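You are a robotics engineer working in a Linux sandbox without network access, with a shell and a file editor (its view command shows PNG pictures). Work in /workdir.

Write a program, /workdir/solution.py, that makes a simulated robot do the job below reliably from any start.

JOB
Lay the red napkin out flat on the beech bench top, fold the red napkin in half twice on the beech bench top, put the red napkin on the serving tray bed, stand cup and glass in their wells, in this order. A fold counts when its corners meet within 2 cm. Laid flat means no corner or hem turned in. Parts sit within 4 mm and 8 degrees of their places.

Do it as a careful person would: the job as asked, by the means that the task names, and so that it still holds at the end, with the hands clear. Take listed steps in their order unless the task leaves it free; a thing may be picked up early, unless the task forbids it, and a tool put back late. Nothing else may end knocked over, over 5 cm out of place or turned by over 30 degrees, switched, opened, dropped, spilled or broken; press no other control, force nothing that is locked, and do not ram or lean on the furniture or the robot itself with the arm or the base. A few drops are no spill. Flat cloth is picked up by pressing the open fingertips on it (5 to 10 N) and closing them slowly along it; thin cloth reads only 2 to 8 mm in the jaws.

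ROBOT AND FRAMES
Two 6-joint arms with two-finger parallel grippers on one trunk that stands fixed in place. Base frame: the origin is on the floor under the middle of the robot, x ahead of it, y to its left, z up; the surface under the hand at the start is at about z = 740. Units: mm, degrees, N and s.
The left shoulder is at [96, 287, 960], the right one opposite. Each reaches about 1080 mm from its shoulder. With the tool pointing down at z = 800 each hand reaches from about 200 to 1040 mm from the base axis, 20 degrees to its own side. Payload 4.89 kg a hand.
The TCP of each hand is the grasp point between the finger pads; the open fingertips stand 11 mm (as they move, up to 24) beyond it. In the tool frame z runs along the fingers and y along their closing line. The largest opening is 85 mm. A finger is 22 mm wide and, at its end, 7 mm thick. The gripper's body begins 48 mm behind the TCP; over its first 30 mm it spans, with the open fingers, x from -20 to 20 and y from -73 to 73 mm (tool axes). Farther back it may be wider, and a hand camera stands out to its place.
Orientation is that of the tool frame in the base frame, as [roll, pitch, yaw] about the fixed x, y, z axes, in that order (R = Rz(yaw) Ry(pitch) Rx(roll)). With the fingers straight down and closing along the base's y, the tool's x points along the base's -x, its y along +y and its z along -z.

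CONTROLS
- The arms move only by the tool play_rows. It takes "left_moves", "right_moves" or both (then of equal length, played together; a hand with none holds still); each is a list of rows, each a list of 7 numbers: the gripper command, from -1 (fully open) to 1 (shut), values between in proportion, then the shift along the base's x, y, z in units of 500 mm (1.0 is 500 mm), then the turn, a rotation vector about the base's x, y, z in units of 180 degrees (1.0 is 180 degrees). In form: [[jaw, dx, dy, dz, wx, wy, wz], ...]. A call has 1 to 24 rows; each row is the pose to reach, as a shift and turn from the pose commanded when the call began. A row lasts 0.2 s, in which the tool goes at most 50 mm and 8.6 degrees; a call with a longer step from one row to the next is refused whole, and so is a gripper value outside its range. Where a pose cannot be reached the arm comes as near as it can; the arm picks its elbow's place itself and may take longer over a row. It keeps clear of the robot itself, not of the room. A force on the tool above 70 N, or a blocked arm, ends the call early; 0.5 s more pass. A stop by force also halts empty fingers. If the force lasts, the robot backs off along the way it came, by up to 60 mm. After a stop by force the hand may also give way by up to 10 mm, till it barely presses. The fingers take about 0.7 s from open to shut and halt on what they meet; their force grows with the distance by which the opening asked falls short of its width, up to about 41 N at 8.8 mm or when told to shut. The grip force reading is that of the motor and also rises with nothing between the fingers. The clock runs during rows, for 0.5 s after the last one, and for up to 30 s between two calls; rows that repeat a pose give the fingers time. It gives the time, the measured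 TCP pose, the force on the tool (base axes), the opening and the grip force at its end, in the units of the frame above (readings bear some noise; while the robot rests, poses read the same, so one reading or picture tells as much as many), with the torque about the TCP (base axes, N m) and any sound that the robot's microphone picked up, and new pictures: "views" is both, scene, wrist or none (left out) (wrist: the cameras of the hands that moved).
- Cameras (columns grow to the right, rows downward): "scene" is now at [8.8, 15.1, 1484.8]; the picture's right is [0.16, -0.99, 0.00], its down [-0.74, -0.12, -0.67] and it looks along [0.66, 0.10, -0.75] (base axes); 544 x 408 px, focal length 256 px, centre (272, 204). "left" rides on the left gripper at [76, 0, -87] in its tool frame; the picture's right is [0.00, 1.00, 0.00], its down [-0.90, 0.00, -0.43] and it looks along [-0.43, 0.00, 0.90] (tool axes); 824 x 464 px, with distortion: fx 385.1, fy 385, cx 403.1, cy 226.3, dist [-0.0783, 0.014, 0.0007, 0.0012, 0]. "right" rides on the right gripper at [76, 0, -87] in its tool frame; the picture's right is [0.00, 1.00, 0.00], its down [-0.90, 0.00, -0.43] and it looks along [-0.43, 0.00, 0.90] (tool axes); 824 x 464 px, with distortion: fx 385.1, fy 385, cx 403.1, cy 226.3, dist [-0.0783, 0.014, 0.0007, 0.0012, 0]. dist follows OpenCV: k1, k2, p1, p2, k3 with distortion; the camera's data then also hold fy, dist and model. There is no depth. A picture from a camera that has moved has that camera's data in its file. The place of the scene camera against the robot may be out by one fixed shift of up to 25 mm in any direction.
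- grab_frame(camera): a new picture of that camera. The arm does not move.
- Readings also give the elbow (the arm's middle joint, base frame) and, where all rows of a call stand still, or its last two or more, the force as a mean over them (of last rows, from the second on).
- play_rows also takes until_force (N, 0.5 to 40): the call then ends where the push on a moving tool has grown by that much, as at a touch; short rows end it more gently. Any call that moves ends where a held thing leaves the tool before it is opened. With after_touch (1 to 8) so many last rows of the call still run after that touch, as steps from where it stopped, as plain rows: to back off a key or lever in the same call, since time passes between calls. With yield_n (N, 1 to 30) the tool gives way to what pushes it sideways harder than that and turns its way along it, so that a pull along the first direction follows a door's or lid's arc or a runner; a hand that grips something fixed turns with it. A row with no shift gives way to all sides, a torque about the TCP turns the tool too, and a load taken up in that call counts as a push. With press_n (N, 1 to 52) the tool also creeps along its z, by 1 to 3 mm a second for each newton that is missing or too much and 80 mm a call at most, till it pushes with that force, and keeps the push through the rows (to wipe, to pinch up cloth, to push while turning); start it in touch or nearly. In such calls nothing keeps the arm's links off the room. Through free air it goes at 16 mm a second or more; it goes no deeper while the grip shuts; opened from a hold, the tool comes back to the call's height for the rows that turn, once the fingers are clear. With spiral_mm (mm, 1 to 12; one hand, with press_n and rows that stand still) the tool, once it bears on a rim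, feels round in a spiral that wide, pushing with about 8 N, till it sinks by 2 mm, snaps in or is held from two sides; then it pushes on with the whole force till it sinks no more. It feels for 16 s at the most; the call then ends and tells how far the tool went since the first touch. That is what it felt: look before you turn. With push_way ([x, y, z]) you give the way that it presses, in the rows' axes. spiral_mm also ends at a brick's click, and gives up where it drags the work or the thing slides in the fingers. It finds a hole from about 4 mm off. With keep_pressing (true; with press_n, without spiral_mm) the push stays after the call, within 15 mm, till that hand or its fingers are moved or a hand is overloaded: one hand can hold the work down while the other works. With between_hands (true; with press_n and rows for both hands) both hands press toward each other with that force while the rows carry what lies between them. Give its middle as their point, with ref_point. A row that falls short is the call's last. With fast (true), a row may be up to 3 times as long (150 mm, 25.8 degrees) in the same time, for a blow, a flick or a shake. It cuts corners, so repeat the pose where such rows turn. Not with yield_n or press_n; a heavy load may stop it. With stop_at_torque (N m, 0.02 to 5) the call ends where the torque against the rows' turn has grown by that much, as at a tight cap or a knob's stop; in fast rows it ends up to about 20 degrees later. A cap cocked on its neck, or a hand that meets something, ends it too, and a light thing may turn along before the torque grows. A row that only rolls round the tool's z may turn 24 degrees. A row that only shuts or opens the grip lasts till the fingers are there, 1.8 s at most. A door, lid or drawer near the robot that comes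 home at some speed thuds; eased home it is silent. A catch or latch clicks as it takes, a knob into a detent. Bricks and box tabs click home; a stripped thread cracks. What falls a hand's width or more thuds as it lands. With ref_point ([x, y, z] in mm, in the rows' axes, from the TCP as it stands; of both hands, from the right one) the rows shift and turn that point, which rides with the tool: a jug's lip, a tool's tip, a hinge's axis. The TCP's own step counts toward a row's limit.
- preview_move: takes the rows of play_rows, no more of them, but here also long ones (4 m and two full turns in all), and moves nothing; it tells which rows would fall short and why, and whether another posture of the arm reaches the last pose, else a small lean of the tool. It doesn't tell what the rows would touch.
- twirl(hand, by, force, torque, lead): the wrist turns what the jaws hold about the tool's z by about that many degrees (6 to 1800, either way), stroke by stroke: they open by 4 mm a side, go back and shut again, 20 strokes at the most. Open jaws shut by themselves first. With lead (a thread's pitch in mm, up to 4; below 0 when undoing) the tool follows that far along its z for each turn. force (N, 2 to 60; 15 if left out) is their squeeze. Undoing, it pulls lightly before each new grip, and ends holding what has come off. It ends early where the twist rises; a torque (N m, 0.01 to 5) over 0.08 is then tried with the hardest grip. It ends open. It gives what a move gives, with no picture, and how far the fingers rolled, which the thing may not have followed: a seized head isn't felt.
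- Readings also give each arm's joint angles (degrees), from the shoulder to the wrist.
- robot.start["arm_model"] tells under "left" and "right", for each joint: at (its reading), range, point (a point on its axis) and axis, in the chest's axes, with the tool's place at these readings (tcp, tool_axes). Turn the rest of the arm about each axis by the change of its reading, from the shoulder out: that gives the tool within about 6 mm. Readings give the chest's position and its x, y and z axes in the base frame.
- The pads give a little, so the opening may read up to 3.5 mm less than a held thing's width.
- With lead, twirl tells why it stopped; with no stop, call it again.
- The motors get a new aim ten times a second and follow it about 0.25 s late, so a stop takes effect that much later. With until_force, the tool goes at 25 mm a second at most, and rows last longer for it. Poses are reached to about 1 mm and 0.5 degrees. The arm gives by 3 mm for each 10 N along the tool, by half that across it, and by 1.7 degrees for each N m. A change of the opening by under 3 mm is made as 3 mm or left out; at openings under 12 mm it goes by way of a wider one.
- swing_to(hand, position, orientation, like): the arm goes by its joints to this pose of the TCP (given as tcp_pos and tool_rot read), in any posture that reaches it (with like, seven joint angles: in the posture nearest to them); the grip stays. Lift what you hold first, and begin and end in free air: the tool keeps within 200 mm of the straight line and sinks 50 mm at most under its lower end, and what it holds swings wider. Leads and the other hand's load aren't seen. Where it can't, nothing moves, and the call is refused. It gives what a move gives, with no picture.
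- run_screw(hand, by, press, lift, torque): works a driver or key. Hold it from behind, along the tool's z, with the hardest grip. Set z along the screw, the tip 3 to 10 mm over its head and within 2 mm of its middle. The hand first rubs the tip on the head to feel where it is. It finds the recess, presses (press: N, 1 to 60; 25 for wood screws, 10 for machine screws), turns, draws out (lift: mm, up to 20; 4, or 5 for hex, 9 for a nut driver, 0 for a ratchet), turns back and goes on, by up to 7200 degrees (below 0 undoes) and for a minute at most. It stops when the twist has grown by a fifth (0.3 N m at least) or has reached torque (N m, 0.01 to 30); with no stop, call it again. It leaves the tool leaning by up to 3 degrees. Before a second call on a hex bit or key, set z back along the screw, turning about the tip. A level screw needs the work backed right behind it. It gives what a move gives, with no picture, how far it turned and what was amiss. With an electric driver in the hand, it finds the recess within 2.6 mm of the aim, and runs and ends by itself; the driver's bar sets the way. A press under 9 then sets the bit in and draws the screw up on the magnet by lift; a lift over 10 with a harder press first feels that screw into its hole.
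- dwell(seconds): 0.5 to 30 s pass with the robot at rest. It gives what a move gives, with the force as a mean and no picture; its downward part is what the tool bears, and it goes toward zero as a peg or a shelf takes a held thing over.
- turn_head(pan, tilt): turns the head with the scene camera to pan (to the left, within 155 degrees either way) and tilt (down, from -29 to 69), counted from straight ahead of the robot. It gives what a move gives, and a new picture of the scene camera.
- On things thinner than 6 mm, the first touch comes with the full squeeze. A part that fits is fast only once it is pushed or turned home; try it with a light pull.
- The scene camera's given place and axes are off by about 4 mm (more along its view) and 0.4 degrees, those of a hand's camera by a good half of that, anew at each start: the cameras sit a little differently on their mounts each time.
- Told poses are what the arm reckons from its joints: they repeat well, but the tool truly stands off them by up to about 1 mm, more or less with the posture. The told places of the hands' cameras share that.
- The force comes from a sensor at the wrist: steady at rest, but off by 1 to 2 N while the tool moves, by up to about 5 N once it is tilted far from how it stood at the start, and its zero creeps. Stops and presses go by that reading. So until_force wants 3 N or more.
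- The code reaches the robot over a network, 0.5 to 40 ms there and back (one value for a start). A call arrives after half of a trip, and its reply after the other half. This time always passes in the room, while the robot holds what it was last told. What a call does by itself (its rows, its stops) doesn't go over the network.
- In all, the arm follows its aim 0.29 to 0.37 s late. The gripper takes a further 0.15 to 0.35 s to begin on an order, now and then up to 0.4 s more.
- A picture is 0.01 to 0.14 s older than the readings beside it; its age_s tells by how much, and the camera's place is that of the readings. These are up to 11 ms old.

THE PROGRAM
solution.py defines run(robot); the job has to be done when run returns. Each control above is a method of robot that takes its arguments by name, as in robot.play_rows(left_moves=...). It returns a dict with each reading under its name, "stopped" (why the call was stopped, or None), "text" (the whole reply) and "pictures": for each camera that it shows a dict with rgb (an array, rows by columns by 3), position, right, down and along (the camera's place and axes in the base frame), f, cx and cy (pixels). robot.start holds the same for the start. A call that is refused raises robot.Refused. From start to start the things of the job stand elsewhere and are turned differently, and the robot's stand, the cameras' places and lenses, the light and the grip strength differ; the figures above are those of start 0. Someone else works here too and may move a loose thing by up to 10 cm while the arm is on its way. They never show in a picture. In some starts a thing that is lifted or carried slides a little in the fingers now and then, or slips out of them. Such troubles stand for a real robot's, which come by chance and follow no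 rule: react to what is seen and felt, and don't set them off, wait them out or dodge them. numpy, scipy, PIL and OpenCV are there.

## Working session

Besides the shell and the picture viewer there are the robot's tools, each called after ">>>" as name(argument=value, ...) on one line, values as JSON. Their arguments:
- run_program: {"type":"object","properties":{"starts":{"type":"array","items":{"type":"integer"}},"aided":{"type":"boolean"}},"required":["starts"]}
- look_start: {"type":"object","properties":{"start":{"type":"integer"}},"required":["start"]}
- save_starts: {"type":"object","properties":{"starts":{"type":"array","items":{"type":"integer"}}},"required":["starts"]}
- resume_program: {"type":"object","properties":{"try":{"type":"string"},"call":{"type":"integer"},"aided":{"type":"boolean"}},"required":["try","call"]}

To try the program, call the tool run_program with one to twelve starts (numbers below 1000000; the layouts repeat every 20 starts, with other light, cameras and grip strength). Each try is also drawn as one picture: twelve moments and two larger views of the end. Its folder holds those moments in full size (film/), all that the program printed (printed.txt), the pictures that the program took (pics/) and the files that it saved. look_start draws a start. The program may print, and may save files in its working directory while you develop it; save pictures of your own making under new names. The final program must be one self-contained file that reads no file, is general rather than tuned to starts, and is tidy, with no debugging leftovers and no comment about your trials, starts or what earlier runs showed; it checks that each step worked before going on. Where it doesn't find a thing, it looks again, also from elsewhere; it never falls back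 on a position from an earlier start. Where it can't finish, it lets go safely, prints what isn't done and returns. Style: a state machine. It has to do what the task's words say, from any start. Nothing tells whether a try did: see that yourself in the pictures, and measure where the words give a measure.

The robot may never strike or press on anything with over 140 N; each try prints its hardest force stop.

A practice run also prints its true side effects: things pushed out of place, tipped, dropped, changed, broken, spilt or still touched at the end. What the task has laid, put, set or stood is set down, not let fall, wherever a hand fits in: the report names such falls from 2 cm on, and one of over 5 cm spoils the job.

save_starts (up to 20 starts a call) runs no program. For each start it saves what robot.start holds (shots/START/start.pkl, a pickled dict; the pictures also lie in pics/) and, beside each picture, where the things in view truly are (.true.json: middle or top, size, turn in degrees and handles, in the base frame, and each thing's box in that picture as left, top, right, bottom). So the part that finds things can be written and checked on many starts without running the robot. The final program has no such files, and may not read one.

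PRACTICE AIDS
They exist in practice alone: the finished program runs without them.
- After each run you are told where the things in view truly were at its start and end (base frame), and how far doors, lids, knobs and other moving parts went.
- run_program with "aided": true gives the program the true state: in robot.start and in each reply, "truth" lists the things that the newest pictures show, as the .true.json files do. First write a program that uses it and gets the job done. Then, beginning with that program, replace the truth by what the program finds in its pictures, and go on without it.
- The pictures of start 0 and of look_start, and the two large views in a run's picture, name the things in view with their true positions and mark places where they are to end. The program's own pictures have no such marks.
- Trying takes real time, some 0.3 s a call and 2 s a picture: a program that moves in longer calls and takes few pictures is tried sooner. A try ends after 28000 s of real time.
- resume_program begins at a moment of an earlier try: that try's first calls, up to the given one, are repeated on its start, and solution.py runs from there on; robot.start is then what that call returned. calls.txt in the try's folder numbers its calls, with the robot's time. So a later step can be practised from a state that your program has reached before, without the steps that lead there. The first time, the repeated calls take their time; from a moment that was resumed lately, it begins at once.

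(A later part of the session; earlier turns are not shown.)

>>> run_program(starts=[2001,2008,2011,2018,2000,2010,2014,2003,2002,2009,2012,2017], aided=true)

```text
start 2001: the program ran to its end; ended at 366 s after 195 calls; force stops 0; side effects: none; picture: runs/098_start2001/film.png
truly, at the start (base frame, mm): red napkin middle [682.0, -238.0, 748.0], its own corners [[634.0, -107.0, 741.0], [734.0, -292.0, 759.0], [697.0, -192.0, 753.0], [811.0, -241.0, 749.0]], 36% lying open; beech bench top top [680.0, 200.0, 740.0], turned 90.0 degrees; serving tray bed top [554.0, 264.0, 746.0], turned 27.0 degrees; serving tray middle [535.0, 301.0, 747.0], turned 27.0 degrees; orange demitasse cup middle [423.0, -233.0, 767.0], turned 20.0 degrees; small water glass middle [412.0, -319.0, 778.0], turned -101.0 degrees; shipping label middle [625.0, -525.0, 815.0], turned -90.0 degrees; label feeder middle [655.0, -525.0, 777.0], turned -90.0 degrees; sugar cube box middle [508.0, -520.0, 755.0], turned -87.0 degrees; almond cookie box middle [385.0, -470.0, 759.0], turned -3.0 degrees; ground coffee pack middle [385.0, -565.0, 760.0], turned 2.0 degrees
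truly, at the end (base frame, mm): red napkin middle [432.0, -97.0, 742.0], its own corners [[546.0, 63.0, 748.0], [551.0, 53.0, 744.0], [246.0, -102.0, 736.0], [252.0, -98.0, 723.0]], 51% lying open; beech bench top top [680.0, 200.0, 740.0], turned 90.0 degrees; serving tray bed top [554.0, 264.0, 746.0], turned 27.0 degrees; serving tray middle [535.0, 301.0, 747.0], turned 27.0 degrees; small water glass middle [612.0, 566.0, 778.0], turned -35.0 degrees; almond cookie box middle [385.0, -470.0, 759.0], turned -3.0 degrees; ground coffee pack middle [385.0, -565.0, 760.0], turned 2.0 degrees; sugar cube box middle [508.0, -520.0, 755.0], turned -87.0 degrees; label feeder middle [655.0, -525.0, 777.0], turned -90.0 degrees
truly, parts that move: brown carton left bottom flap turns from 90 (shut) to 0 (open) degrees: 0 at the start, 0 to 0 on the way, 0 at the end; brown carton left wall turns from 90 (shut) to 0 (open) degrees: 2 at the start, 2 to 2 on the way, 2 at the end; brown carton left top flap turns from 90 (shut) to 0 (open) degrees: 0 at the start, 0 to 0 on the way, 0 at the end; brown carton front top flap turns from 90 (shut) to 0 (open) degrees: 0 at the start, 0 to 0 on the way, 0 at the end; brown carton front bottom flap turns from 90 (shut) to 0 (open) degrees: 0 at the start, 0 to 0 on the way, 0 at the end
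clear_workplace: the glass has moved
clear_workplace: the glass is not where it was
take_corner: a hand fell short of its aim
take_corner: a hand fell short of its aim
take_corner: a hand fell short of its aim
finish: no free way for the hands
Not done: fold the napkin twice; put the napkin on the tray; stand the cup in its well; stand the glass in its well

start 2008: the program ran to its end; ended at 465 s after 239 calls; force stops 0; side effects: none; picture: runs/098_start2008/film.png
truly, at the start (base frame, mm): red napkin middle [713.0, -343.0, 748.0], its own corners [[655.0, -230.0, 741.0], [759.0, -379.0, 755.0], [719.0, -296.0, 759.0], [836.0, -321.0, 747.0]], 37% lying open; beech bench top top [680.0, 100.0, 740.0], turned 90.0 degrees; serving tray bed top [631.0, 135.0, 746.0], turned 56.0 degrees; serving tray middle [596.0, 158.0, 747.0], turned 56.0 degrees; orange demitasse cup middle [439.0, -247.0, 767.0], turned -109.0 degrees; small water glass middle [407.0, -362.0, 778.0], turned -47.0 degrees; shipping label middle [625.0, -625.0, 815.0], turned -90.0 degrees; label feeder middle [655.0, -625.0, 777.0], turned -90.0 degrees; sugar cube box middle [508.0, -620.0, 755.0], turned -87.0 degrees; almond cookie box middle [385.0, -570.0, 759.0], turned -3.0 degrees; ground coffee pack middle [385.0, -665.0, 760.0], turned 2.0 degrees
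truly, at the end (base frame, mm): red napkin middle [430.0, -173.0, 742.0], its own corners [[242.0, -190.0, 711.0], [540.0, -23.0, 741.0], [534.0, -20.0, 752.0], [240.0, -182.0, 737.0]], 50% lying open; beech bench top top [680.0, 100.0, 740.0], turned 90.0 degrees; serving tray bed top [631.0, 135.0, 746.0], turned 56.0 degrees; serving tray middle [596.0, 158.0, 747.0], turned 56.0 degrees; orange demitasse cup middle [373.0, 251.0, 767.0], turned -89.0 degrees; small water glass middle [464.0, 404.0, 778.0], turned -4.0 degrees; almond cookie box middle [385.0, -570.0, 759.0], turned -3.0 degrees; shipping label middle [625.0, -625.0, 815.0], turned -90.0 degrees; sugar cube box middle [508.0, -620.0, 755.0], turned -87.0 degrees; ground coffee pack middle [385.0, -665.0, 760.0], turned 2.0 degrees; label feeder middle [655.0, -625.0, 777.0], turned -90.0 degrees
truly, parts that move: brown carton left top flap turns from 90 (shut) to 0 (open) degrees: 0 at the start, 0 to 0 on the way, 0 at the end; brown carton left bottom flap turns from 90 (shut) to 0 (open) degrees: 0 at the start, 0 to 0 on the way, 0 at the end; brown carton left wall turns from 90 (shut) to 0 (open) degrees: 2 at the start, 2 to 2 on the way, 2 at the end; brown carton front bottom flap turns from 90 (shut) to 0 (open) degrees: 0 at the start, 0 to 0 on the way, 0 at the end
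clear_workplace: the glass has moved
clear_workplace: the glass is not where it was
take_corner: a hand fell short of its aim
take_corner: a hand fell short of its aim
take_corner: a hand fell short of its aim
Not done: fold the napkin twice; put the napkin on the tray; stand the cup in its well; stand the glass in its well

start 2011: the program ran to its end; ended at 818 s after 406 calls; force stops 0; side effects: none; picture: runs/098_start2011/film.png
truly, at the start (base frame, mm): red napkin middle [688.0, -309.0, 747.0], its own corners [[644.0, -189.0, 741.0], [734.0, -354.0, 754.0], [702.0, -263.0, 754.0], [816.0, -305.0, 748.0]], 36% lying open; beech bench top top [680.0, 150.0, 740.0], turned 90.0 degrees; serving tray bed top [597.0, 230.0, 746.0], turned 78.0 degrees; serving tray middle [556.0, 239.0, 747.0], turned 78.0 degrees; orange demitasse cup middle [347.0, -203.0, 767.0], turned -171.0 degrees; small water glass middle [443.0, -357.0, 778.0], turned 168.0 degrees; shipping label middle [625.0, -575.0, 815.0], turned -90.0 degrees; label feeder middle [655.0, -575.0, 777.0], turned -90.0 degrees; sugar cube box middle [508.0, -570.0, 755.0], turned -87.0 degrees; almond cookie box middle [385.0, -520.0, 759.0], turned -3.0 degrees; ground coffee pack middle [385.0, -615.0, 760.0], turned 2.0 degrees
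truly, at the end (base frame, mm): red napkin middle [435.0, -96.0, 743.0], its own corners [[537.0, 70.0, 741.0], [274.0, -105.0, 741.0], [246.0, -106.0, 725.0], [550.0, 62.0, 743.0]], 51% lying open; beech bench top top [680.0, 150.0, 740.0], turned 90.0 degrees; serving tray bed top [597.0, 230.0, 746.0], turned 78.0 degrees; serving tray middle [556.0, 239.0, 747.0], turned 78.0 degrees; orange demitasse cup middle [410.0, 498.0, 767.0], turned -108.0 degrees; small water glass middle [555.0, 489.0, 778.0], turned -140.0 degrees; almond cookie box middle [385.0, -520.0, 759.0], turned -3.0 degrees; shipping label middle [625.0, -575.0, 815.0], turned -90.0 degrees; sugar cube box middle [508.0, -570.0, 755.0], turned -87.0 degrees; ground coffee pack middle [385.0, -615.0, 760.0], turned 2.0 degrees; label feeder middle [655.0, -575.0, 777.0], turned -90.0 degrees; brown carton left wall middle [450.0, -765.0, 748.0], turned to 2.0 degrees (shut 90.0, open 0.0); brown carton left bottom flap middle [368.0, -765.0, 748.0], turned to 0.0 degrees (shut 90.0, open 0.0)
truly, parts that move: brown carton left wall turns from 90 (shut) to 0 (open) degrees: 2 at the start, 2 to 2 on the way, 2 at the end; brown carton left top flap turns from 90 (shut) to 0 (open) degrees: 0 at the start, 0 to 0 on the way, 0 at the end; brown carton left bottom flap turns from 90 (shut) to 0 (open) degrees: 0 at the start, 0 to 0 on the way, 0 at the end
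take_corner: a hand fell short of its aim
take_corner: a hand fell short of its aim
take_corner: a hand fell short of its aim
take_corner: a hand fell short of its aim
check_first_fold: the corners do not meet
Not done: fold the napkin twice; put the napkin on the tray; stand the cup in its well; stand the glass in its well

start 2018: the program ran to its end; ended at 823 s after 410 calls; force stops 0; side effects: none; picture: runs/098_start2018/film.png
truly, at the start (base frame, mm): red napkin middle [653.0, -298.0, 748.0], its own corners [[626.0, -162.0, 741.0], [692.0, -367.0, 758.0], [674.0, -254.0, 753.0], [781.0, -317.0, 749.0]], 37% lying open; beech bench top top [730.0, 150.0, 740.0], turned 90.0 degrees; serving tray bed top [527.0, 247.0, 746.0], turned -108.0 degrees; serving tray middle [567.0, 234.0, 747.0], turned -108.0 degrees; orange demitasse cup middle [396.0, -235.0, 767.0], turned 103.0 degrees; small water glass middle [504.0, -379.0, 778.0], turned 60.0 degrees; shipping label middle [675.0, -575.0, 815.0], turned -90.0 degrees; label feeder middle [705.0, -575.0, 777.0], turned -90.0 degrees; sugar cube box middle [558.0, -570.0, 755.0], turned -87.0 degrees; almond cookie box middle [435.0, -520.0, 759.0], turned -3.0 degrees; ground coffee pack middle [435.0, -615.0, 760.0], turned 2.0 degrees
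truly, at the end (base frame, mm): red napkin middle [543.0, -291.0, 753.0], its own corners [[679.0, -259.0, 751.0], [609.0, -313.0, 741.0], [651.0, -274.0, 748.0], [648.0, -305.0, 741.0]], 25% lying open; beech bench top top [730.0, 150.0, 740.0], turned 90.0 degrees; serving tray bed top [530.0, 261.0, 746.0], turned -104.0 degrees; serving tray middle [570.0, 251.0, 747.0], turned -104.0 degrees; orange demitasse cup middle [850.0, 292.0, 767.0], turned 131.0 degrees; small water glass middle [783.0, 450.0, 778.0], turned 99.0 degrees; almond cookie box middle [435.0, -520.0, 759.0], turned -3.0 degrees; ground coffee pack middle [435.0, -615.0, 760.0], turned 2.0 degrees; sugar cube box middle [558.0, -570.0, 755.0], turned -87.0 degrees; shipping label middle [675.0, -575.0, 815.0], turned -90.0 degrees; label feeder middle [705.0, -575.0, 777.0], turned -90.0 degrees; brown carton left bottom flap middle [418.0, -765.0, 748.0], turned to 0.0 degrees (shut 90.0, open 0.0); brown carton left wall middle [500.0, -765.0, 748.0], turned to 2.0 degrees (shut 90.0, open 0.0)
truly, parts that move: brown carton left wall turns from 90 (shut) to 0 (open) degrees: 2 at the start, 2 to 2 on the way, 2 at the end; brown carton left top flap turns from 90 (shut) to 0 (open) degrees: 0 at the start, 0 to 0 on the way, 0 at the end; brown carton front top flap turns from 90 (shut) to 0 (open) degrees: 0 at the start, 0 to 0 on the way, 0 at the end; brown carton left bottom flap turns from 90 (shut) to 0 (open) degrees: 0 at the start, 0 to 0 on the way, 0 at the end; brown carton front bottom flap turns from 90 (shut) to 0 (open) degrees: 0 at the start, 0 to 0 on the way, 0 at the end
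second_fold: the fingers closed on nothing
second_fold: the fingers closed on nothing
second_fold: the fingers closed on nothing
check_served: the napkin has come undone
draw_out: the fingers closed on nothing
Not done: fold the napkin twice; put the napkin on the tray; stand the cup in its well; stand the glass in its well

start 2000: the program ran to its end; ended at 651 s after 318 calls; force stops 0; side effects: none; picture: runs/098_start2000/film.png
truly, at the start (base frame, mm): red napkin middle [870.0, -134.0, 747.0], its own corners [[835.0, -13.0, 741.0], [916.0, -180.0, 755.0], [885.0, -89.0, 754.0], [999.0, -137.0, 749.0]], 36% lying open; beech bench top top [880.0, 300.0, 740.0], turned 90.0 degrees; serving tray bed top [738.0, 444.0, 746.0], turned -144.0 degrees; serving tray middle [763.0, 410.0, 747.0], turned -144.0 degrees; orange demitasse cup middle [549.0, -103.0, 767.0], turned -110.0 degrees; small water glass middle [605.0, -230.0, 778.0], turned -15.0 degrees; almond cookie box middle [585.0, -370.0, 759.0], turned -3.0 degrees; ground coffee pack middle [585.0, -465.0, 760.0], turned 2.0 degrees; sugar cube box middle [708.0, -420.0, 755.0], turned -87.0 degrees; shipping label middle [825.0, -425.0, 815.0], turned -90.0 degrees
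truly, at the end (base frame, mm): red napkin middle [746.0, 455.0, 753.0], its own corners [[869.0, 431.0, 747.0], [848.0, 421.0, 755.0], [854.0, 443.0, 747.0], [851.0, 455.0, 748.0]], 25% lying open; beech bench top top [880.0, 300.0, 740.0], turned 90.0 degrees; serving tray bed top [738.0, 444.0, 746.0], turned -144.0 degrees; serving tray middle [763.0, 410.0, 747.0], turned -144.0 degrees; orange demitasse cup middle [875.0, 359.0, 773.0], turned -67.0 degrees; small water glass middle [784.0, 282.0, 784.0], turned 10.0 degrees; ground coffee pack middle [585.0, -465.0, 760.0], turned 2.0 degrees; almond cookie box middle [585.0, -370.0, 759.0], turned -3.0 degrees; brown carton left bottom flap middle [568.0, -615.0, 748.0], turned to 0.0 degrees (shut 90.0, open 0.0); brown carton front bottom flap middle [564.0, -645.0, 742.0], turned to 0.0 degrees (shut 90.0, open 0.0); brown carton left wall middle [650.0, -615.0, 748.0], turned to 2.0 degrees (shut 90.0, open 0.0); sugar cube box middle [708.0, -420.0, 755.0], turned -87.0 degrees; brown carton middle [650.0, -645.0, 742.0], turned -90.0 degrees
truly, parts that move: brown carton left wall turns from 90 (shut) to 0 (open) degrees: 2 at the start, 2 to 2 on the way, 2 at the end; brown carton left bottom flap turns from 90 (shut) to 0 (open) degrees: 0 at the start, 0 to 0 on the way, 0 at the end; brown carton left top flap turns from 90 (shut) to 0 (open) degrees: 0 at the start, 0 to 0 on the way, 0 at the end; brown carton front bottom flap turns from 90 (shut) to 0 (open) degrees: 0 at the start, 0 to 0 on the way, 0 at the end
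check_first_fold: the corners do not meet
Done.

start 2010: the program ran to its end; ended at 828 s after 387 calls; force stops 0; side effects: none; picture: runs/098_start2010/film.png
truly, at the start (base frame, mm): red napkin middle [870.0, -309.0, 747.0], its own corners [[797.0, -185.0, 741.0], [936.0, -364.0, 757.0], [876.0, -260.0, 753.0], [997.0, -290.0, 749.0]], 37% lying open; beech bench top top [880.0, 150.0, 740.0], turned 90.0 degrees; serving tray bed top [784.0, 189.0, 746.0], turned -11.0 degrees; serving tray middle [793.0, 230.0, 747.0], turned -11.0 degrees; orange demitasse cup middle [680.0, -225.0, 767.0], turned 159.0 degrees; small water glass middle [581.0, -387.0, 778.0], turned 156.0 degrees; almond cookie box middle [585.0, -520.0, 759.0], turned -3.0 degrees; shipping label middle [825.0, -575.0, 815.0], turned -90.0 degrees; sugar cube box middle [708.0, -570.0, 755.0], turned -87.0 degrees; label feeder middle [855.0, -575.0, 777.0], turned -90.0 degrees; ground coffee pack middle [585.0, -615.0, 760.0], turned 2.0 degrees
truly, at the end (base frame, mm): red napkin middle [748.0, -80.0, 747.0], its own corners [[764.0, -181.0, 754.0], [756.0, -159.0, 745.0], [745.0, -194.0, 743.0], [735.0, -194.0, 742.0]], 24% lying open; beech bench top top [880.0, 150.0, 740.0], turned 90.0 degrees; serving tray bed top [784.0, 189.0, 746.0], turned -11.0 degrees; serving tray middle [793.0, 230.0, 747.0], turned -11.0 degrees; orange demitasse cup middle [763.0, 486.0, 767.0], turned -169.0 degrees; small water glass middle [603.0, 423.0, 778.0], turned -172.0 degrees; almond cookie box middle [585.0, -520.0, 759.0], turned -3.0 degrees; ground coffee pack middle [585.0, -615.0, 760.0], turned 2.0 degrees; sugar cube box middle [708.0,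 -570.0, 755.0], turned -87.0 degrees
truly, parts that move: brown carton left bottom flap turns from 90 (shut) to 0 (open) degrees: 0 at the start, 0 to 0 on the way, 0 at the end; brown carton left wall turns from 90 (shut) to 0 (open) degrees: 2 at the start, 2 to 2 on the way, 2 at the end; brown carton left top flap turns from 90 (shut) to 0 (open) degrees: 0 at the start, 0 to 0 on the way, 0 at the end; brown carton front top flap turns from 90 (shut) to 0 (open) degrees: 0 at the start, 0 to 0 on the way, 0 at the end; brown carton front bottom flap turns from 90 (shut) to 0 (open) degrees: 0 at the start, 0 to 0 on the way, 0 at the end
clear_workplace: the cup has moved
clear_workplace: the cup is not where it was
second_fold: stopped: stopped in row 5 (left hand): the held thing left the tool; the commanded pose is now the measured one
Not done: put the napkin on the tray; stand the cup in its well; stand the glass in its well

start 2014: the program ran to its end; ended at 671 s after 335 calls; force stops 0; side effects: none; picture: runs/098_start2014/film.png
truly, at the start (base frame, mm): red napkin middle [732.0, -331.0, 747.0], its own corners [[661.0, -221.0, 741.0], [795.0, -369.0, 758.0], [734.0, -283.0, 753.0], [856.0, -301.0, 749.0]], 36% lying open; beech bench top top [730.0, 100.0, 740.0], turned 90.0 degrees; serving tray bed top [639.0, 247.0, 746.0], turned 63.0 degrees; serving tray middle [601.0, 266.0, 747.0], turned 63.0 degrees; orange demitasse cup middle [405.0, -266.0, 767.0], turned 134.0 degrees; small water glass middle [532.0, -431.0, 778.0], turned 129.0 degrees; almond cookie box middle [435.0, -570.0, 759.0], turned -3.0 degrees; shipping label middle [675.0, -625.0, 815.0], turned -90.0 degrees; sugar cube box middle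 [558.0, -620.0, 755.0], turned -87.0 degrees; label feeder middle [705.0, -625.0, 777.0], turned -90.0 degrees
truly, at the end (base frame, mm): red napkin middle [651.0, 248.0, 753.0], its own corners [[709.0, 130.0, 748.0], [684.0, 142.0, 747.0], [684.0, 142.0, 747.0], [666.0, 167.0, 754.0]], 25% lying open; beech bench top top [730.0, 100.0, 740.0], turned 90.0 degrees; serving tray bed top [639.0, 247.0, 746.0], turned 63.0 degrees; serving tray middle [601.0, 266.0, 747.0], turned 63.0 degrees; orange demitasse cup middle [481.0, 268.0, 773.0], turned -176.0 degrees; small water glass middle [523.0, 371.0, 784.0], turned 166.0 degrees; almond cookie box middle [435.0, -570.0, 759.0], turned -3.0 degrees; ground coffee pack middle [435.0, -665.0, 760.0], turned 2.0 degrees; sugar cube box middle [558.0, -620.0, 755.0], turned -87.0 degrees; shipping label middle [675.0, -625.0, 815.0], turned -90.0 degrees; label feeder middle [705.0, -625.0, 777.0], turned -90.0 degrees
truly, parts that move: brown carton left wall turns from 90 (shut) to 0 (open) degrees: 2 at the start, 2 to 2 on the way, 2 at the end; brown carton left top flap turns from 90 (shut) to 0 (open) degrees: 0 at the start, 0 to 0 on the way, 0 at the end; brown carton left bottom flap turns from 90 (shut) to 0 (open) degrees: 0 at the start, 0 to 0 on the way, 0 at the end; brown carton front bottom flap turns from 90 (shut) to 0 (open) degrees: 0 at the start, 0 to 0 on the way, 0 at the end; brown carton front top flap turns from 90 (shut) to 0 (open) degrees: 0 at the start, 0 to 0 on the way, 0 at the end
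Done.

start 2003: the program ran to its end; ended at 444 s after 242 calls; force stops 0; side effects: none; picture: runs/098_start2003/film.png
truly, at the start (base frame, mm): red napkin middle [781.0, -219.0, 747.0], its own corners [[744.0, -96.0, 741.0], [825.0, -270.0, 756.0], [796.0, -175.0, 753.0], [909.0, -223.0, 749.0]], 36% lying open; beech bench top top [780.0, 250.0, 740.0], turned 90.0 degrees; serving tray bed top [683.0, 289.0, 746.0], turned 36.0 degrees; serving tray middle [659.0, 323.0, 747.0], turned 36.0 degrees; orange demitasse cup middle [471.0, -141.0, 767.0], turned -118.0 degrees; small water glass middle [535.0, -236.0, 778.0], turned -12.0 degrees; almond cookie box middle [485.0, -420.0, 759.0], turned -3.0 degrees; shipping label middle [725.0, -475.0, 815.0], turned -90.0 degrees; sugar cube box middle [608.0, -470.0, 755.0], turned -87.0 degrees
truly, at the end (base frame, mm): red napkin middle [680.0, 287.0, 753.0], its own corners [[652.0, 184.0, 753.0], [642.0, 187.0, 762.0], [670.0, 171.0, 747.0], [669.0, 177.0, 747.0]], 23% lying open; beech bench top top [780.0, 250.0, 740.0], turned 90.0 degrees; serving tray bed top [683.0, 289.0, 746.0], turned 36.0 degrees; serving tray middle [659.0, 323.0, 747.0], turned 36.0 degrees; orange demitasse cup middle [539.0, 394.0, 773.0], turned -73.0 degrees; small water glass middle [636.0, 453.0, 784.0], turned 44.0 degrees; ground coffee pack middle [485.0, -515.0, 760.0], turned 2.0 degrees; almond cookie box middle [485.0, -420.0, 759.0], turned -3.0 degrees; sugar cube box middle [608.0, -470.0, 755.0], turned -87.0 degrees; brown carton left bottom flap middle [468.0, -665.0, 748.0], turned to 0.0 degrees (shut 90.0, open 0.0); shipping label middle [725.0, -475.0, 815.0],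 turned -90.0 degrees; brown carton left wall middle [550.0, -665.0, 748.0], turned to 2.0 degrees (shut 90.0, open 0.0); brown carton front bottom flap middle [464.0, -695.0, 742.0], turned to 0.0 degrees (shut 90.0, open 0.0); brown carton middle [550.0, -695.0, 742.0], turned -90.0 degrees; brown carton left top flap middle [632.0, -665.0, 748.0], turned to 0.0 degrees (shut 90.0, open 0.0); label feeder middle [755.0, -475.0, 777.0], turned -90.0 degrees
truly, parts that move: brown carton left wall turns from 90 (shut) to 0 (open) degrees: 2 at the start, 2 to 2 on the way, 2 at the end; brown carton left bottom flap turns from 90 (shut) to 0 (open) degrees: 0 at the start, 0 to 0 on the way, 0 at the end; brown carton left top flap turns from 90 (shut) to 0 (open) degrees: 0 at the start, 0 to 0 on the way, 0 at the end; brown carton front bottom flap turns from 90 (shut) to 0 (open) degrees: 0 at the start, 0 to 0 on the way, 0 at the end; brown carton front top flap turns from 90 (shut) to 0 (open) degrees: 0 at the start, 0 to 0 on the way, 0 at the end
survey: the cup was not found
serve_vessel: stopped: stopped in row 8 (left hand): the held thing left the tool; the commanded pose is now the measured one
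Done.

start 2002: the program ran to its end; ended at 413 s after 219 calls; force stops 0; side effects: none; picture: runs/098_start2002/film.png
truly, at the start (base frame, mm): red napkin middle [814.0, -119.0, 747.0], its own corners [[817.0, 12.0, 741.0], [846.0, -202.0, 758.0], [851.0, -59.0, 759.0], [936.0, -163.0, 749.0]], 36% lying open; beech bench top top [830.0, 300.0, 740.0], turned 90.0 degrees; serving tray bed top [612.0, 644.0, 746.0], turned -169.0 degrees; serving tray middle [621.0, 603.0, 747.0], turned -169.0 degrees; orange demitasse cup middle [564.0, -126.0, 767.0], turned -101.0 degrees; small water glass middle [570.0, -237.0, 778.0], turned -16.0 degrees; almond cookie box middle [535.0, -370.0, 759.0], turned -3.0 degrees
truly, at the end (base frame, mm): red napkin middle [609.0, 649.0, 753.0], its own corners [[523.0, 552.0, 747.0], [558.0, 545.0, 747.0], [535.0, 556.0, 747.0], [550.0, 562.0, 747.0]], 25% lying open; beech bench top top [830.0, 300.0, 740.0], turned 90.0 degrees; serving tray bed top [612.0, 644.0, 746.0], turned -169.0 degrees; serving tray middle [621.0, 603.0, 747.0], turned -169.0 degrees; orange demitasse cup middle [697.0, 509.0, 773.0], turned -74.0 degrees; small water glass middle [586.0, 477.0, 784.0], turned 8.0 degrees; ground coffee pack middle [535.0, -465.0, 760.0], turned 2.0 degrees; almond cookie box middle [535.0, -370.0, 759.0], turned -3.0 degrees; brown carton left bottom flap middle [518.0, -615.0, 748.0], turned to 0.0 degrees (shut 90.0, open 0.0); brown carton front bottom flap middle [514.0, -645.0, 742.0], turned to 0.0 degrees (shut 90.0, open 0.0); brown carton left wall middle [600.0, -615.0, 748.0], turned to 2.0 degrees (shut 90.0, open 0.0); sugar cube box middle [658.0, -420.0,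 755.0], turned -87.0 degrees; brown carton middle [600.0, -645.0, 742.0], turned -90.0 degrees; shipping label middle [775.0, -425.0, 815.0], turned -90.0 degrees; brown carton left top flap middle [682.0, -615.0, 748.0], turned to 0.0 degrees (shut 90.0, open 0.0)
truly, parts that move: brown carton left wall turns from 90 (shut) to 0 (open) degrees: 2 at the start, 2 to 2 on the way, 2 at the end; brown carton left bottom flap turns from 90 (shut) to 0 (open) degrees: 0 at the start, 0 to 0 on the way, 0 at the end; brown carton left top flap turns from 90 (shut) to 0 (open) degrees: 0 at the start, 0 to 0 on the way, 0 at the end; brown carton front bottom flap turns from 90 (shut) to 0 (open) degrees: 0 at the start, 0 to 0 on the way, 0 at the end; brown carton front top flap turns from 90 (shut) to 0 (open) degrees: 0 at the start, 0 to 0 on the way, 0 at the end
Done.

start 2009: the program ran to its end; ended at 580 s after 319 calls; force stops 1, the hardest at 70 N; side effects: none; picture: runs/098_start2009/film.png
truly, at the start (base frame, mm): red napkin middle [718.0, -240.0, 748.0], its own corners [[676.0, -117.0, 741.0], [771.0, -291.0, 758.0], [730.0, -193.0, 755.0], [845.0, -234.0, 749.0]], 36% lying open; beech bench top top [730.0, 200.0, 740.0], turned 90.0 degrees; serving tray bed top [629.0, 534.0, 746.0], turned 112.0 degrees; serving tray middle [590.0, 518.0, 747.0], turned 112.0 degrees; orange demitasse cup middle [486.0, -177.0, 767.0], turned 161.0 degrees; small water glass middle [481.0, -285.0, 778.0], turned 95.0 degrees
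truly, at the end (base frame, mm): red napkin middle [634.0, 537.0, 753.0], its own corners [[591.0, 415.0, 747.0], [591.0, 424.0, 749.0], [588.0, 442.0, 753.0], [585.0, 451.0, 766.0]], 24% lying open; beech bench top top [730.0, 200.0, 740.0], turned 90.0 degrees; serving tray bed top [629.0, 534.0, 746.0], turned 112.0 degrees; serving tray middle [590.0, 518.0, 747.0], turned 112.0 degrees; orange demitasse cup middle [515.0, 422.0, 773.0], turned -175.0 degrees; small water glass middle [461.0, 528.0, 784.0], turned 129.0 degrees; almond cookie box middle [435.0, -470.0, 759.0], turned -3.0 degrees; ground coffee pack middle [435.0, -565.0, 760.0], turned 2.0 degrees; sugar cube box middle [558.0, -520.0, 755.0], turned -87.0 degrees; shipping label middle [675.0, -525.0, 815.0], turned -90.0 degrees; brown carton left bottom flap middle [418.0, -715.0, 748.0], turned to 0.0 degrees (shut 90.0, open 0.0); label feeder middle [705.0, -525.0, 777.0], turned -90.0 degrees; brown carton left wall middle [500.0, -715.0, 748.0], turned to 2.0 degrees (shut 90.0, open 0.0); brown carton front bottom flap middle [414.0, -745.0, 742.0], turned to 0.0 degrees (shut 90.0, open 0.0); brown carton left top flap middle [582.0, -715.0, 748.0], turned to 0.0 degrees (shut 90.0, open 0.0); brown carton middle [500.0, -745.0, 742.0], turned -90.0 degrees
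truly, parts that move: brown carton left wall turns from 90 (shut) to 0 (open) degrees: 2 at the start, 2 to 2 on the way, 2 at the end; brown carton left bottom flap turns from 90 (shut) to 0 (open) degrees: 0 at the start, 0 to 0 on the way, 0 at the end; brown carton left top flap turns from 90 (shut) to 0 (open) degrees: 0 at the start, 0 to 0 on the way, 0 at the end; brown carton front bottom flap turns from 90 (shut) to 0 (open) degrees: 0 at the start, 0 to 0 on the way, 0 at the end
open_heap: stopped: stopped in row 9 (left hand): the force on the tool passed its limit at 70 N (the readings are from after the stop); the commanded pose is now the measured one
serve_vessel: the cup has moved
serve_vessel: the cup is not where it was
serve_vessel: stopped: stopped in row 6 (left hand): the held thing left the tool; the commanded pose is now the measured one
Done.

start 2012: the program ran to its end; ended at 816 s after 389 calls; force stops 0; side effects: none; picture: runs/098_start2012/film.png
truly, at the start (base frame, mm): red napkin middle [791.0, -323.0, 747.0], its own corners [[804.0, -185.0, 741.0], [813.0, -414.0, 749.0], [820.0, -289.0, 759.0], [904.0, -374.0, 748.0]], 37% lying open; beech bench top top [780.0, 100.0, 740.0], turned 90.0 degrees; serving tray bed top [772.0, 308.0, 746.0], turned 133.0 degrees; serving tray middle [741.0, 279.0, 747.0], turned 133.0 degrees; orange demitasse cup middle [469.0, -269.0, 767.0], turned 66.0 degrees; small water glass middle [538.0, -422.0, 778.0], turned 32.0 degrees; almond cookie box middle [485.0, -570.0, 759.0], turned -3.0 degrees; shipping label middle [725.0, -625.0, 815.0], turned -90.0 degrees; sugar cube box middle [608.0, -620.0, 755.0], turned -87.0 degrees
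truly, at the end (base frame, mm): red napkin middle [581.0, -109.0, 743.0], its own corners [[411.0, -294.0, 747.0], [422.0, 24.0, 777.0], [733.0, 76.0, 752.0], [761.0, -275.0, 748.0]], 93% lying open; beech bench top top [780.0, 100.0, 740.0], turned 90.0 degrees; serving tray bed top [772.0, 308.0, 746.0], turned 133.0 degrees; serving tray middle [741.0, 279.0, 747.0], turned 133.0 degrees; orange demitasse cup middle [447.0, 338.0, 767.0], turned 95.0 degrees; small water glass middle [448.0, 200.0, 778.0], turned 46.0 degrees; almond cookie box middle [485.0, -570.0, 759.0], turned -3.0 degrees; ground coffee pack middle [485.0, -665.0, 760.0], turned 2.0 degrees; sugar cube box middle [608.0, -620.0, 755.0], turned -87.0 degrees; shipping label middle [725.0, -625.0, 815.0], turned -90.0 degrees
truly, parts that move: brown carton left wall turns from 90 (shut) to 0 (open) degrees: 2 at the start, 2 to 2 on the way, 2 at the end; brown carton left bottom flap turns from 90 (shut) to 0 (open) degrees: 0 at the start, 0 to 0 on the way, 0 at the end; brown carton left top flap turns from 90 (shut) to 0 (open) degrees: 0 at the start, 0 to 0 on the way, 0 at the end; brown carton front bottom flap turns from 90 (shut) to 0 (open) degrees: 0 at the start, 0 to 0 on the way, 0 at the end
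clear_workplace: the cup was not gripped
clear_workplace: the cup is not where it was
second_fold: stopped: stopped in row 4 (left hand): the arm was blocked (forearm on something outside); the commanded pose is now the measured one
draw_out: the napkin has moved
Not done: fold the napkin twice; put the napkin on the tray; stand the cup in its well; stand the glass in its well

start 2017: the program ran to its end; ended at 441 s after 227 calls; force stops 0; side effects: none; picture: runs/098_start2017/film.png
truly, at the start (base frame, mm): red napkin middle [794.0, -158.0, 747.0], its own corners [[726.0, -49.0, 741.0], [834.0, -185.0, 751.0], [794.0, -109.0, 754.0], [916.0, -119.0, 749.0]], 36% lying open; beech bench top top [830.0, 250.0, 740.0], turned 90.0 degrees; serving tray bed top [753.0, 358.0, 746.0], turned -159.0 degrees; serving tray middle [768.0, 319.0, 747.0], turned -159.0 degrees; orange demitasse cup middle [543.0, -104.0, 767.0], turned -27.0 degrees; small water glass middle [628.0, -297.0, 778.0], turned 74.0 degrees; shipping label middle [775.0, -475.0, 815.0], turned -90.0 degrees; sugar cube box middle [658.0, -470.0, 755.0], turned -87.0 degrees; almond cookie box middle [535.0, -420.0, 759.0], turned -3.0 degrees; label feeder middle [805.0, -475.0, 777.0], turned -90.0 degrees; ground coffee pack middle [535.0, -515.0, 760.0], turned 2.0 degrees
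truly, at the end (base frame, mm): red napkin middle [757.0, 362.0, 754.0], its own corners [[714.0, 243.0, 747.0], [722.0, 268.0, 748.0], [711.0, 250.0, 748.0], [707.0, 265.0, 758.0]], 23% lying open; beech bench top top [830.0, 250.0, 740.0], turned 90.0 degrees; serving tray bed top [753.0, 358.0, 746.0], turned -159.0 degrees; serving tray middle [768.0, 319.0, 747.0], turned -159.0 degrees; orange demitasse cup middle [855.0, 229.0, 773.0], turned 1.0 degrees; small water glass middle [756.0, 188.0, 784.0], turned 108.0 degrees; ground coffee pack middle [535.0, -515.0, 760.0], turned 2.0 degrees; almond cookie box middle [535.0, -420.0, 759.0], turned -3.0 degrees; brown carton left bottom flap middle [518.0, -665.0, 748.0], turned to 0.0 degrees (shut 90.0, open 0.0); sugar cube box middle [658.0, -470.0, 755.0], turned -87.0 degrees; brown carton front bottom flap middle [514.0, -695.0, 742.0], turned to 0.0 degrees (shut 90.0, open 0.0); brown carton left wall middle [600.0, -665.0, 748.0], turned to 2.0 degrees (shut 90.0, open 0.0); shipping label middle [775.0, -475.0, 815.0], turned -90.0 degrees; brown carton middle [600.0, -695.0, 742.0], turned -90.0 degrees
truly, parts that move: brown carton left wall turns from 90 (shut) to 0 (open) degrees: 2 at the start, 2 to 2 on the way, 2 at the end; brown carton left top flap turns from 90 (shut) to 0 (open) degrees: 0 at the start, 0 to 0 on the way, 0 at the end; brown carton left bottom flap turns from 90 (shut) to 0 (open) degrees: 0 at the start, 0 to 0 on the way, 0 at the end; brown carton front top flap turns from 90 (shut) to 0 (open) degrees: 0 at the start, 0 to 0 on the way, 0 at the end; brown carton front bottom flap turns from 90 (shut) to 0 (open) degrees: 0 at the start, 0 to 0 on the way, 0 at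 the end
Done.
```

```bash
cd /workdir/dev; cat lg.py sm.py sn.py pk.py; cat ../src/dev.py
```

```text
import sys,glob,re
d=glob.glob('/workdir/runs/%03d_start%s'%(int(sys.argv[1]),sys.argv[2] if len(sys.argv)>2 else '*'))[0]
t0=float(sys.argv[3]) if len(sys.argv)>3 else 0; t1=float(sys.argv[4]) if len(sys.argv)>4 else 1e9; t=0
for l in open(d+'/log.txt'):
    if l.startswith('== '): t=float(l.split()[2]); cur=l.split()[1]
    if not t0<=t<=t1 or l.startswith(('  circle','  gain','  tray','  glass','variant','== look','tray')): continue
    if l.startswith('T '):
        try:
            oc=eval(l[l.index('[['):l.index(']]')+2]); l=' '.join(l.split()[:2])+' '+' '.join(f'{x},{y},{z-740}' for x,y,z in oc)+l[l.index(']]')+2:]
        except ValueError: pass
    if l.startswith('pinched'): l='pinched '+' '.join(re.findall(r'gap ([\d.-]+)',l))
    l=re.sub(r'\s+',' ',l.replace('.0,',',').replace('.0]',']'))
    print(l[:230],end=' ' if l.startswith('== ') else '\n')
import sys,glob,re
# compact summary of logs: sm.py run [starts]
run=sys.argv[1]
for d in sorted(glob.glob(f'/workdir/runs/{run}_start*'),key=lambda d:int(d.split('start')[1])):
    s=d.split('start')[1]
    if len(sys.argv)>2 and s not in sys.argv[2:]: continue
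    out=[]
    for l in open(d+'/log.txt'):
        w=l.split()
        if l.startswith('== '):
            n={'open_heap':'HEAP','hang_from_slant':'SL','hang_from_corners':'CO','relay':'RE','square_up':'SQ','first_fold':'F1','second_fold':'F2','serve_napkin':'TOW','serve_vessel':'V','smooth_corners':'SW','unfold':'UNF'}.get(w[1])
            if n: out.append(n)
            t=w[2]
        elif l.startswith('tail'): out.append('t'+w[-1])
        elif l.startswith('pinched'):
            g=re.findall(r'gap ([\d.-]+)',l); out.append('('+'/'.join(x for x in g if float(x)<20)+')')
        elif l.startswith('quad share'):
            f=lambda k:[float(x) for x in re.search(k+r' \[(.*?)\]',l).group(1).split()]
            out.append(f"[{float(w[2]):.2f}"+(f" s{min(f('sides')):.0f} b{max(f('blunt')):.0f} d{max(f('dents')):.0f} x{max(f('diag'))-min(f('diag')):.0f}]" if float(w[2])>0.85 else ']'))
        elif l.startswith('T FOLD') or l.startswith('T SERVED'): out.append('<'+w[1][-1]+' '+' '.join(l.split('pairs')[1].strip(' []\n').split()[:3 if w[1]!='FOLD1' else 2])+'>')
        elif l.startswith('SETBACK'): out.append('!'+''.join(w[-2:])[:14] if 'stopped' not in l else '!slip' if 'held thing' in l else '!FORCE')
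        elif l.startswith('vessel off') or l.startswith('served off'): out.append(' '.join(w[2:]))
    print(s,'T'+t+':',*out)
# sn.py run tag start:index ... -> top-down views of what the program saw at logged moments
from vt import *
import re
def timed(d):
    ts=[float(l.split()[1]) for l in open(d+'/calls.txt') if 'grab_frame' in l]
    fs=sorted(glob.glob(d+'/pics/*.png'))[3:]
    return list(zip(ts,fs))
def colour(P,g,z=2.):
    m=Map(P,g,z)
    return np.ascontiguousarray(np.dstack([np.exp(m.mix(np.float32(v)))-6 for v in np.eye(3)[::-1]]).clip(0,255).astype(np.uint8))
def moments(d,tag):
    out=[];t0=0
    for l in open(d+'/log.txt'):
        if l.startswith('== '): t0=float(l.split()[2])
        if l.startswith('T '+tag): out.append((t0,float(l.split()[3]),np.array(eval(l[l.index('[['):l.index(']]')+2]))))
    return out
if __name__=='__main__':
    run,tag=sys.argv[1:3]; ims=[]; half=float(os.environ.get('HALF',240)); px=int(os.environ.get('PX',380))
    for a in sys.argv[3:]:
        s,idx=a.split(':'); d=f'/workdir/runs/{run}_start{s}'; M=moments(d,tag)
        for i in (range(len(M)) if idx=='*' else map(int,idx.split(','))):
            t0,t1,oc=M[i]
            P=[loadpic(f) for t,f in timed(d) if t0<t<=t1+0.05 and 'scene' not in f]
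            c=(oc[:,:2].min(0)+oc[:,:2].max(0))/2
            if tag=='FOLD1' or tag=='FOLD2' or tag=='SERVED':
                g=Grid.around(c,330,3.); m=Map(P,g,2.); r=g.morph((m.mix(RED)>0.45)&m.seen,cv2.MORPH_CLOSE,8); lab,n=ndimage.label(r); k=1+np.argmax(ndimage.sum(r,lab,range(1,n+1))); c=g.points()[lab==k].mean(0)
            g=Grid.around(c,half,2*half/px); im=colour(P,g)
            for q in oc: cv2.circle(im,tuple(((q[:2]-g.low)/g.cell)[::-1].astype(int).tolist()),3,(255,0,0),-1)
            im=np.ascontiguousarray(im[::-1,::-1][:px,:px]); cv2.putText(im,f'{s}:{i}',(3,15),0,0.55,(0,255,0),2); ims.append(im)
    n=int(os.environ.get('COLS',4))
    while len(ims)%n: ims.append(ims[0]*0)
    cv2.imwrite('m.png',np.vstack([np.hstack(ims[i:i+n]) for i in range(0,len(ims),n)]))
# pk.py run start t0 t1 [cols] : hand pictures taken between these times
from sn import *
d=glob.glob('/workdir/runs/%03d_start%s'%(int(sys.argv[1]),sys.argv[2]))[0]; t0,t1=map(float,sys.argv[3:5]); n=int(sys.argv[5]) if len(sys.argv)>5 else 4
ts=[float(l.split()[1]) for l in open(d+'/calls.txt') if 'grab_frame' in l]; fs=sorted(glob.glob(d+'/pics/*.png'))
ims=[]
for t,f in zip(ts[::-1],fs[::-1]):
    if t0<=t<=t1 and 'scene' not in f:
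        im=cv2.imread(f)[:,140:666]; im=cv2.resize(np.uint8(255*(im/255.)**0.75),(340,300),interpolation=cv2.INTER_AREA); cv2.putText(im,f'{t:.0f} {f.split("_")[-1][0]}',(3,15),0,0.55,(0,255,0),2); ims.insert(0,im)
while len(ims)%n: ims.append(ims[0]*0)
cv2.imwrite('/workdir/dev/m.png',np.vstack([np.hstack(ims[i:i+n]) for i in range(0,len(ims),n)]))
import os, json, time
V={}
def log(*a):
    with open('log.txt','a') as f, np.printoptions(precision=1,suppress=True,linewidth=200): print(*a,file=f)
def variant():
    d='/workdir/dev/q'
    for f in sorted(os.listdir(d)):
        if f.endswith('.todo'):
            try: os.rename(f'{d}/{f}',f'{d}/{f}.done')
            except OSError: continue
            v=json.load(open(f'{d}/{f}.done')); log('variant',v); return v
    return {}
def thing(H,name='red napkin'):
    tr=H.reading.get('truth')
    if tr is None: return None
    if isinstance(tr,dict): tr=tr['things']
    for t in tr:
        if t['name']==name: return t
def show(H,tag):
    L=H.reading
    log(tag,'t',L['time_s'],*[f"| {h[0]} {H.pose(h).round(1).tolist()} F{L[h+'_force']} gap {L[h+'_finger_gap']} ff {L[h+'_finger_force']}" for h in HANDS])
def truth(H,tag,fresh=True):
    if 'truth' not in H.reading: return
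    if fresh: H.call('grab_frame',camera='scene')
    n=thing(H)
    if not n: log('T',tag,None); return
    oc=np.array(n['own_corners']); D=cdist(oc,oc)
    log('T',tag,'t',H.reading['time_s'],oc.astype(int).tolist(),'open',n['lies_open'],'top',n['top_z'],'pairs',np.sort(D[np.triu_indices(4,1)])[[0,1,5]].round(1))
    return oc
```

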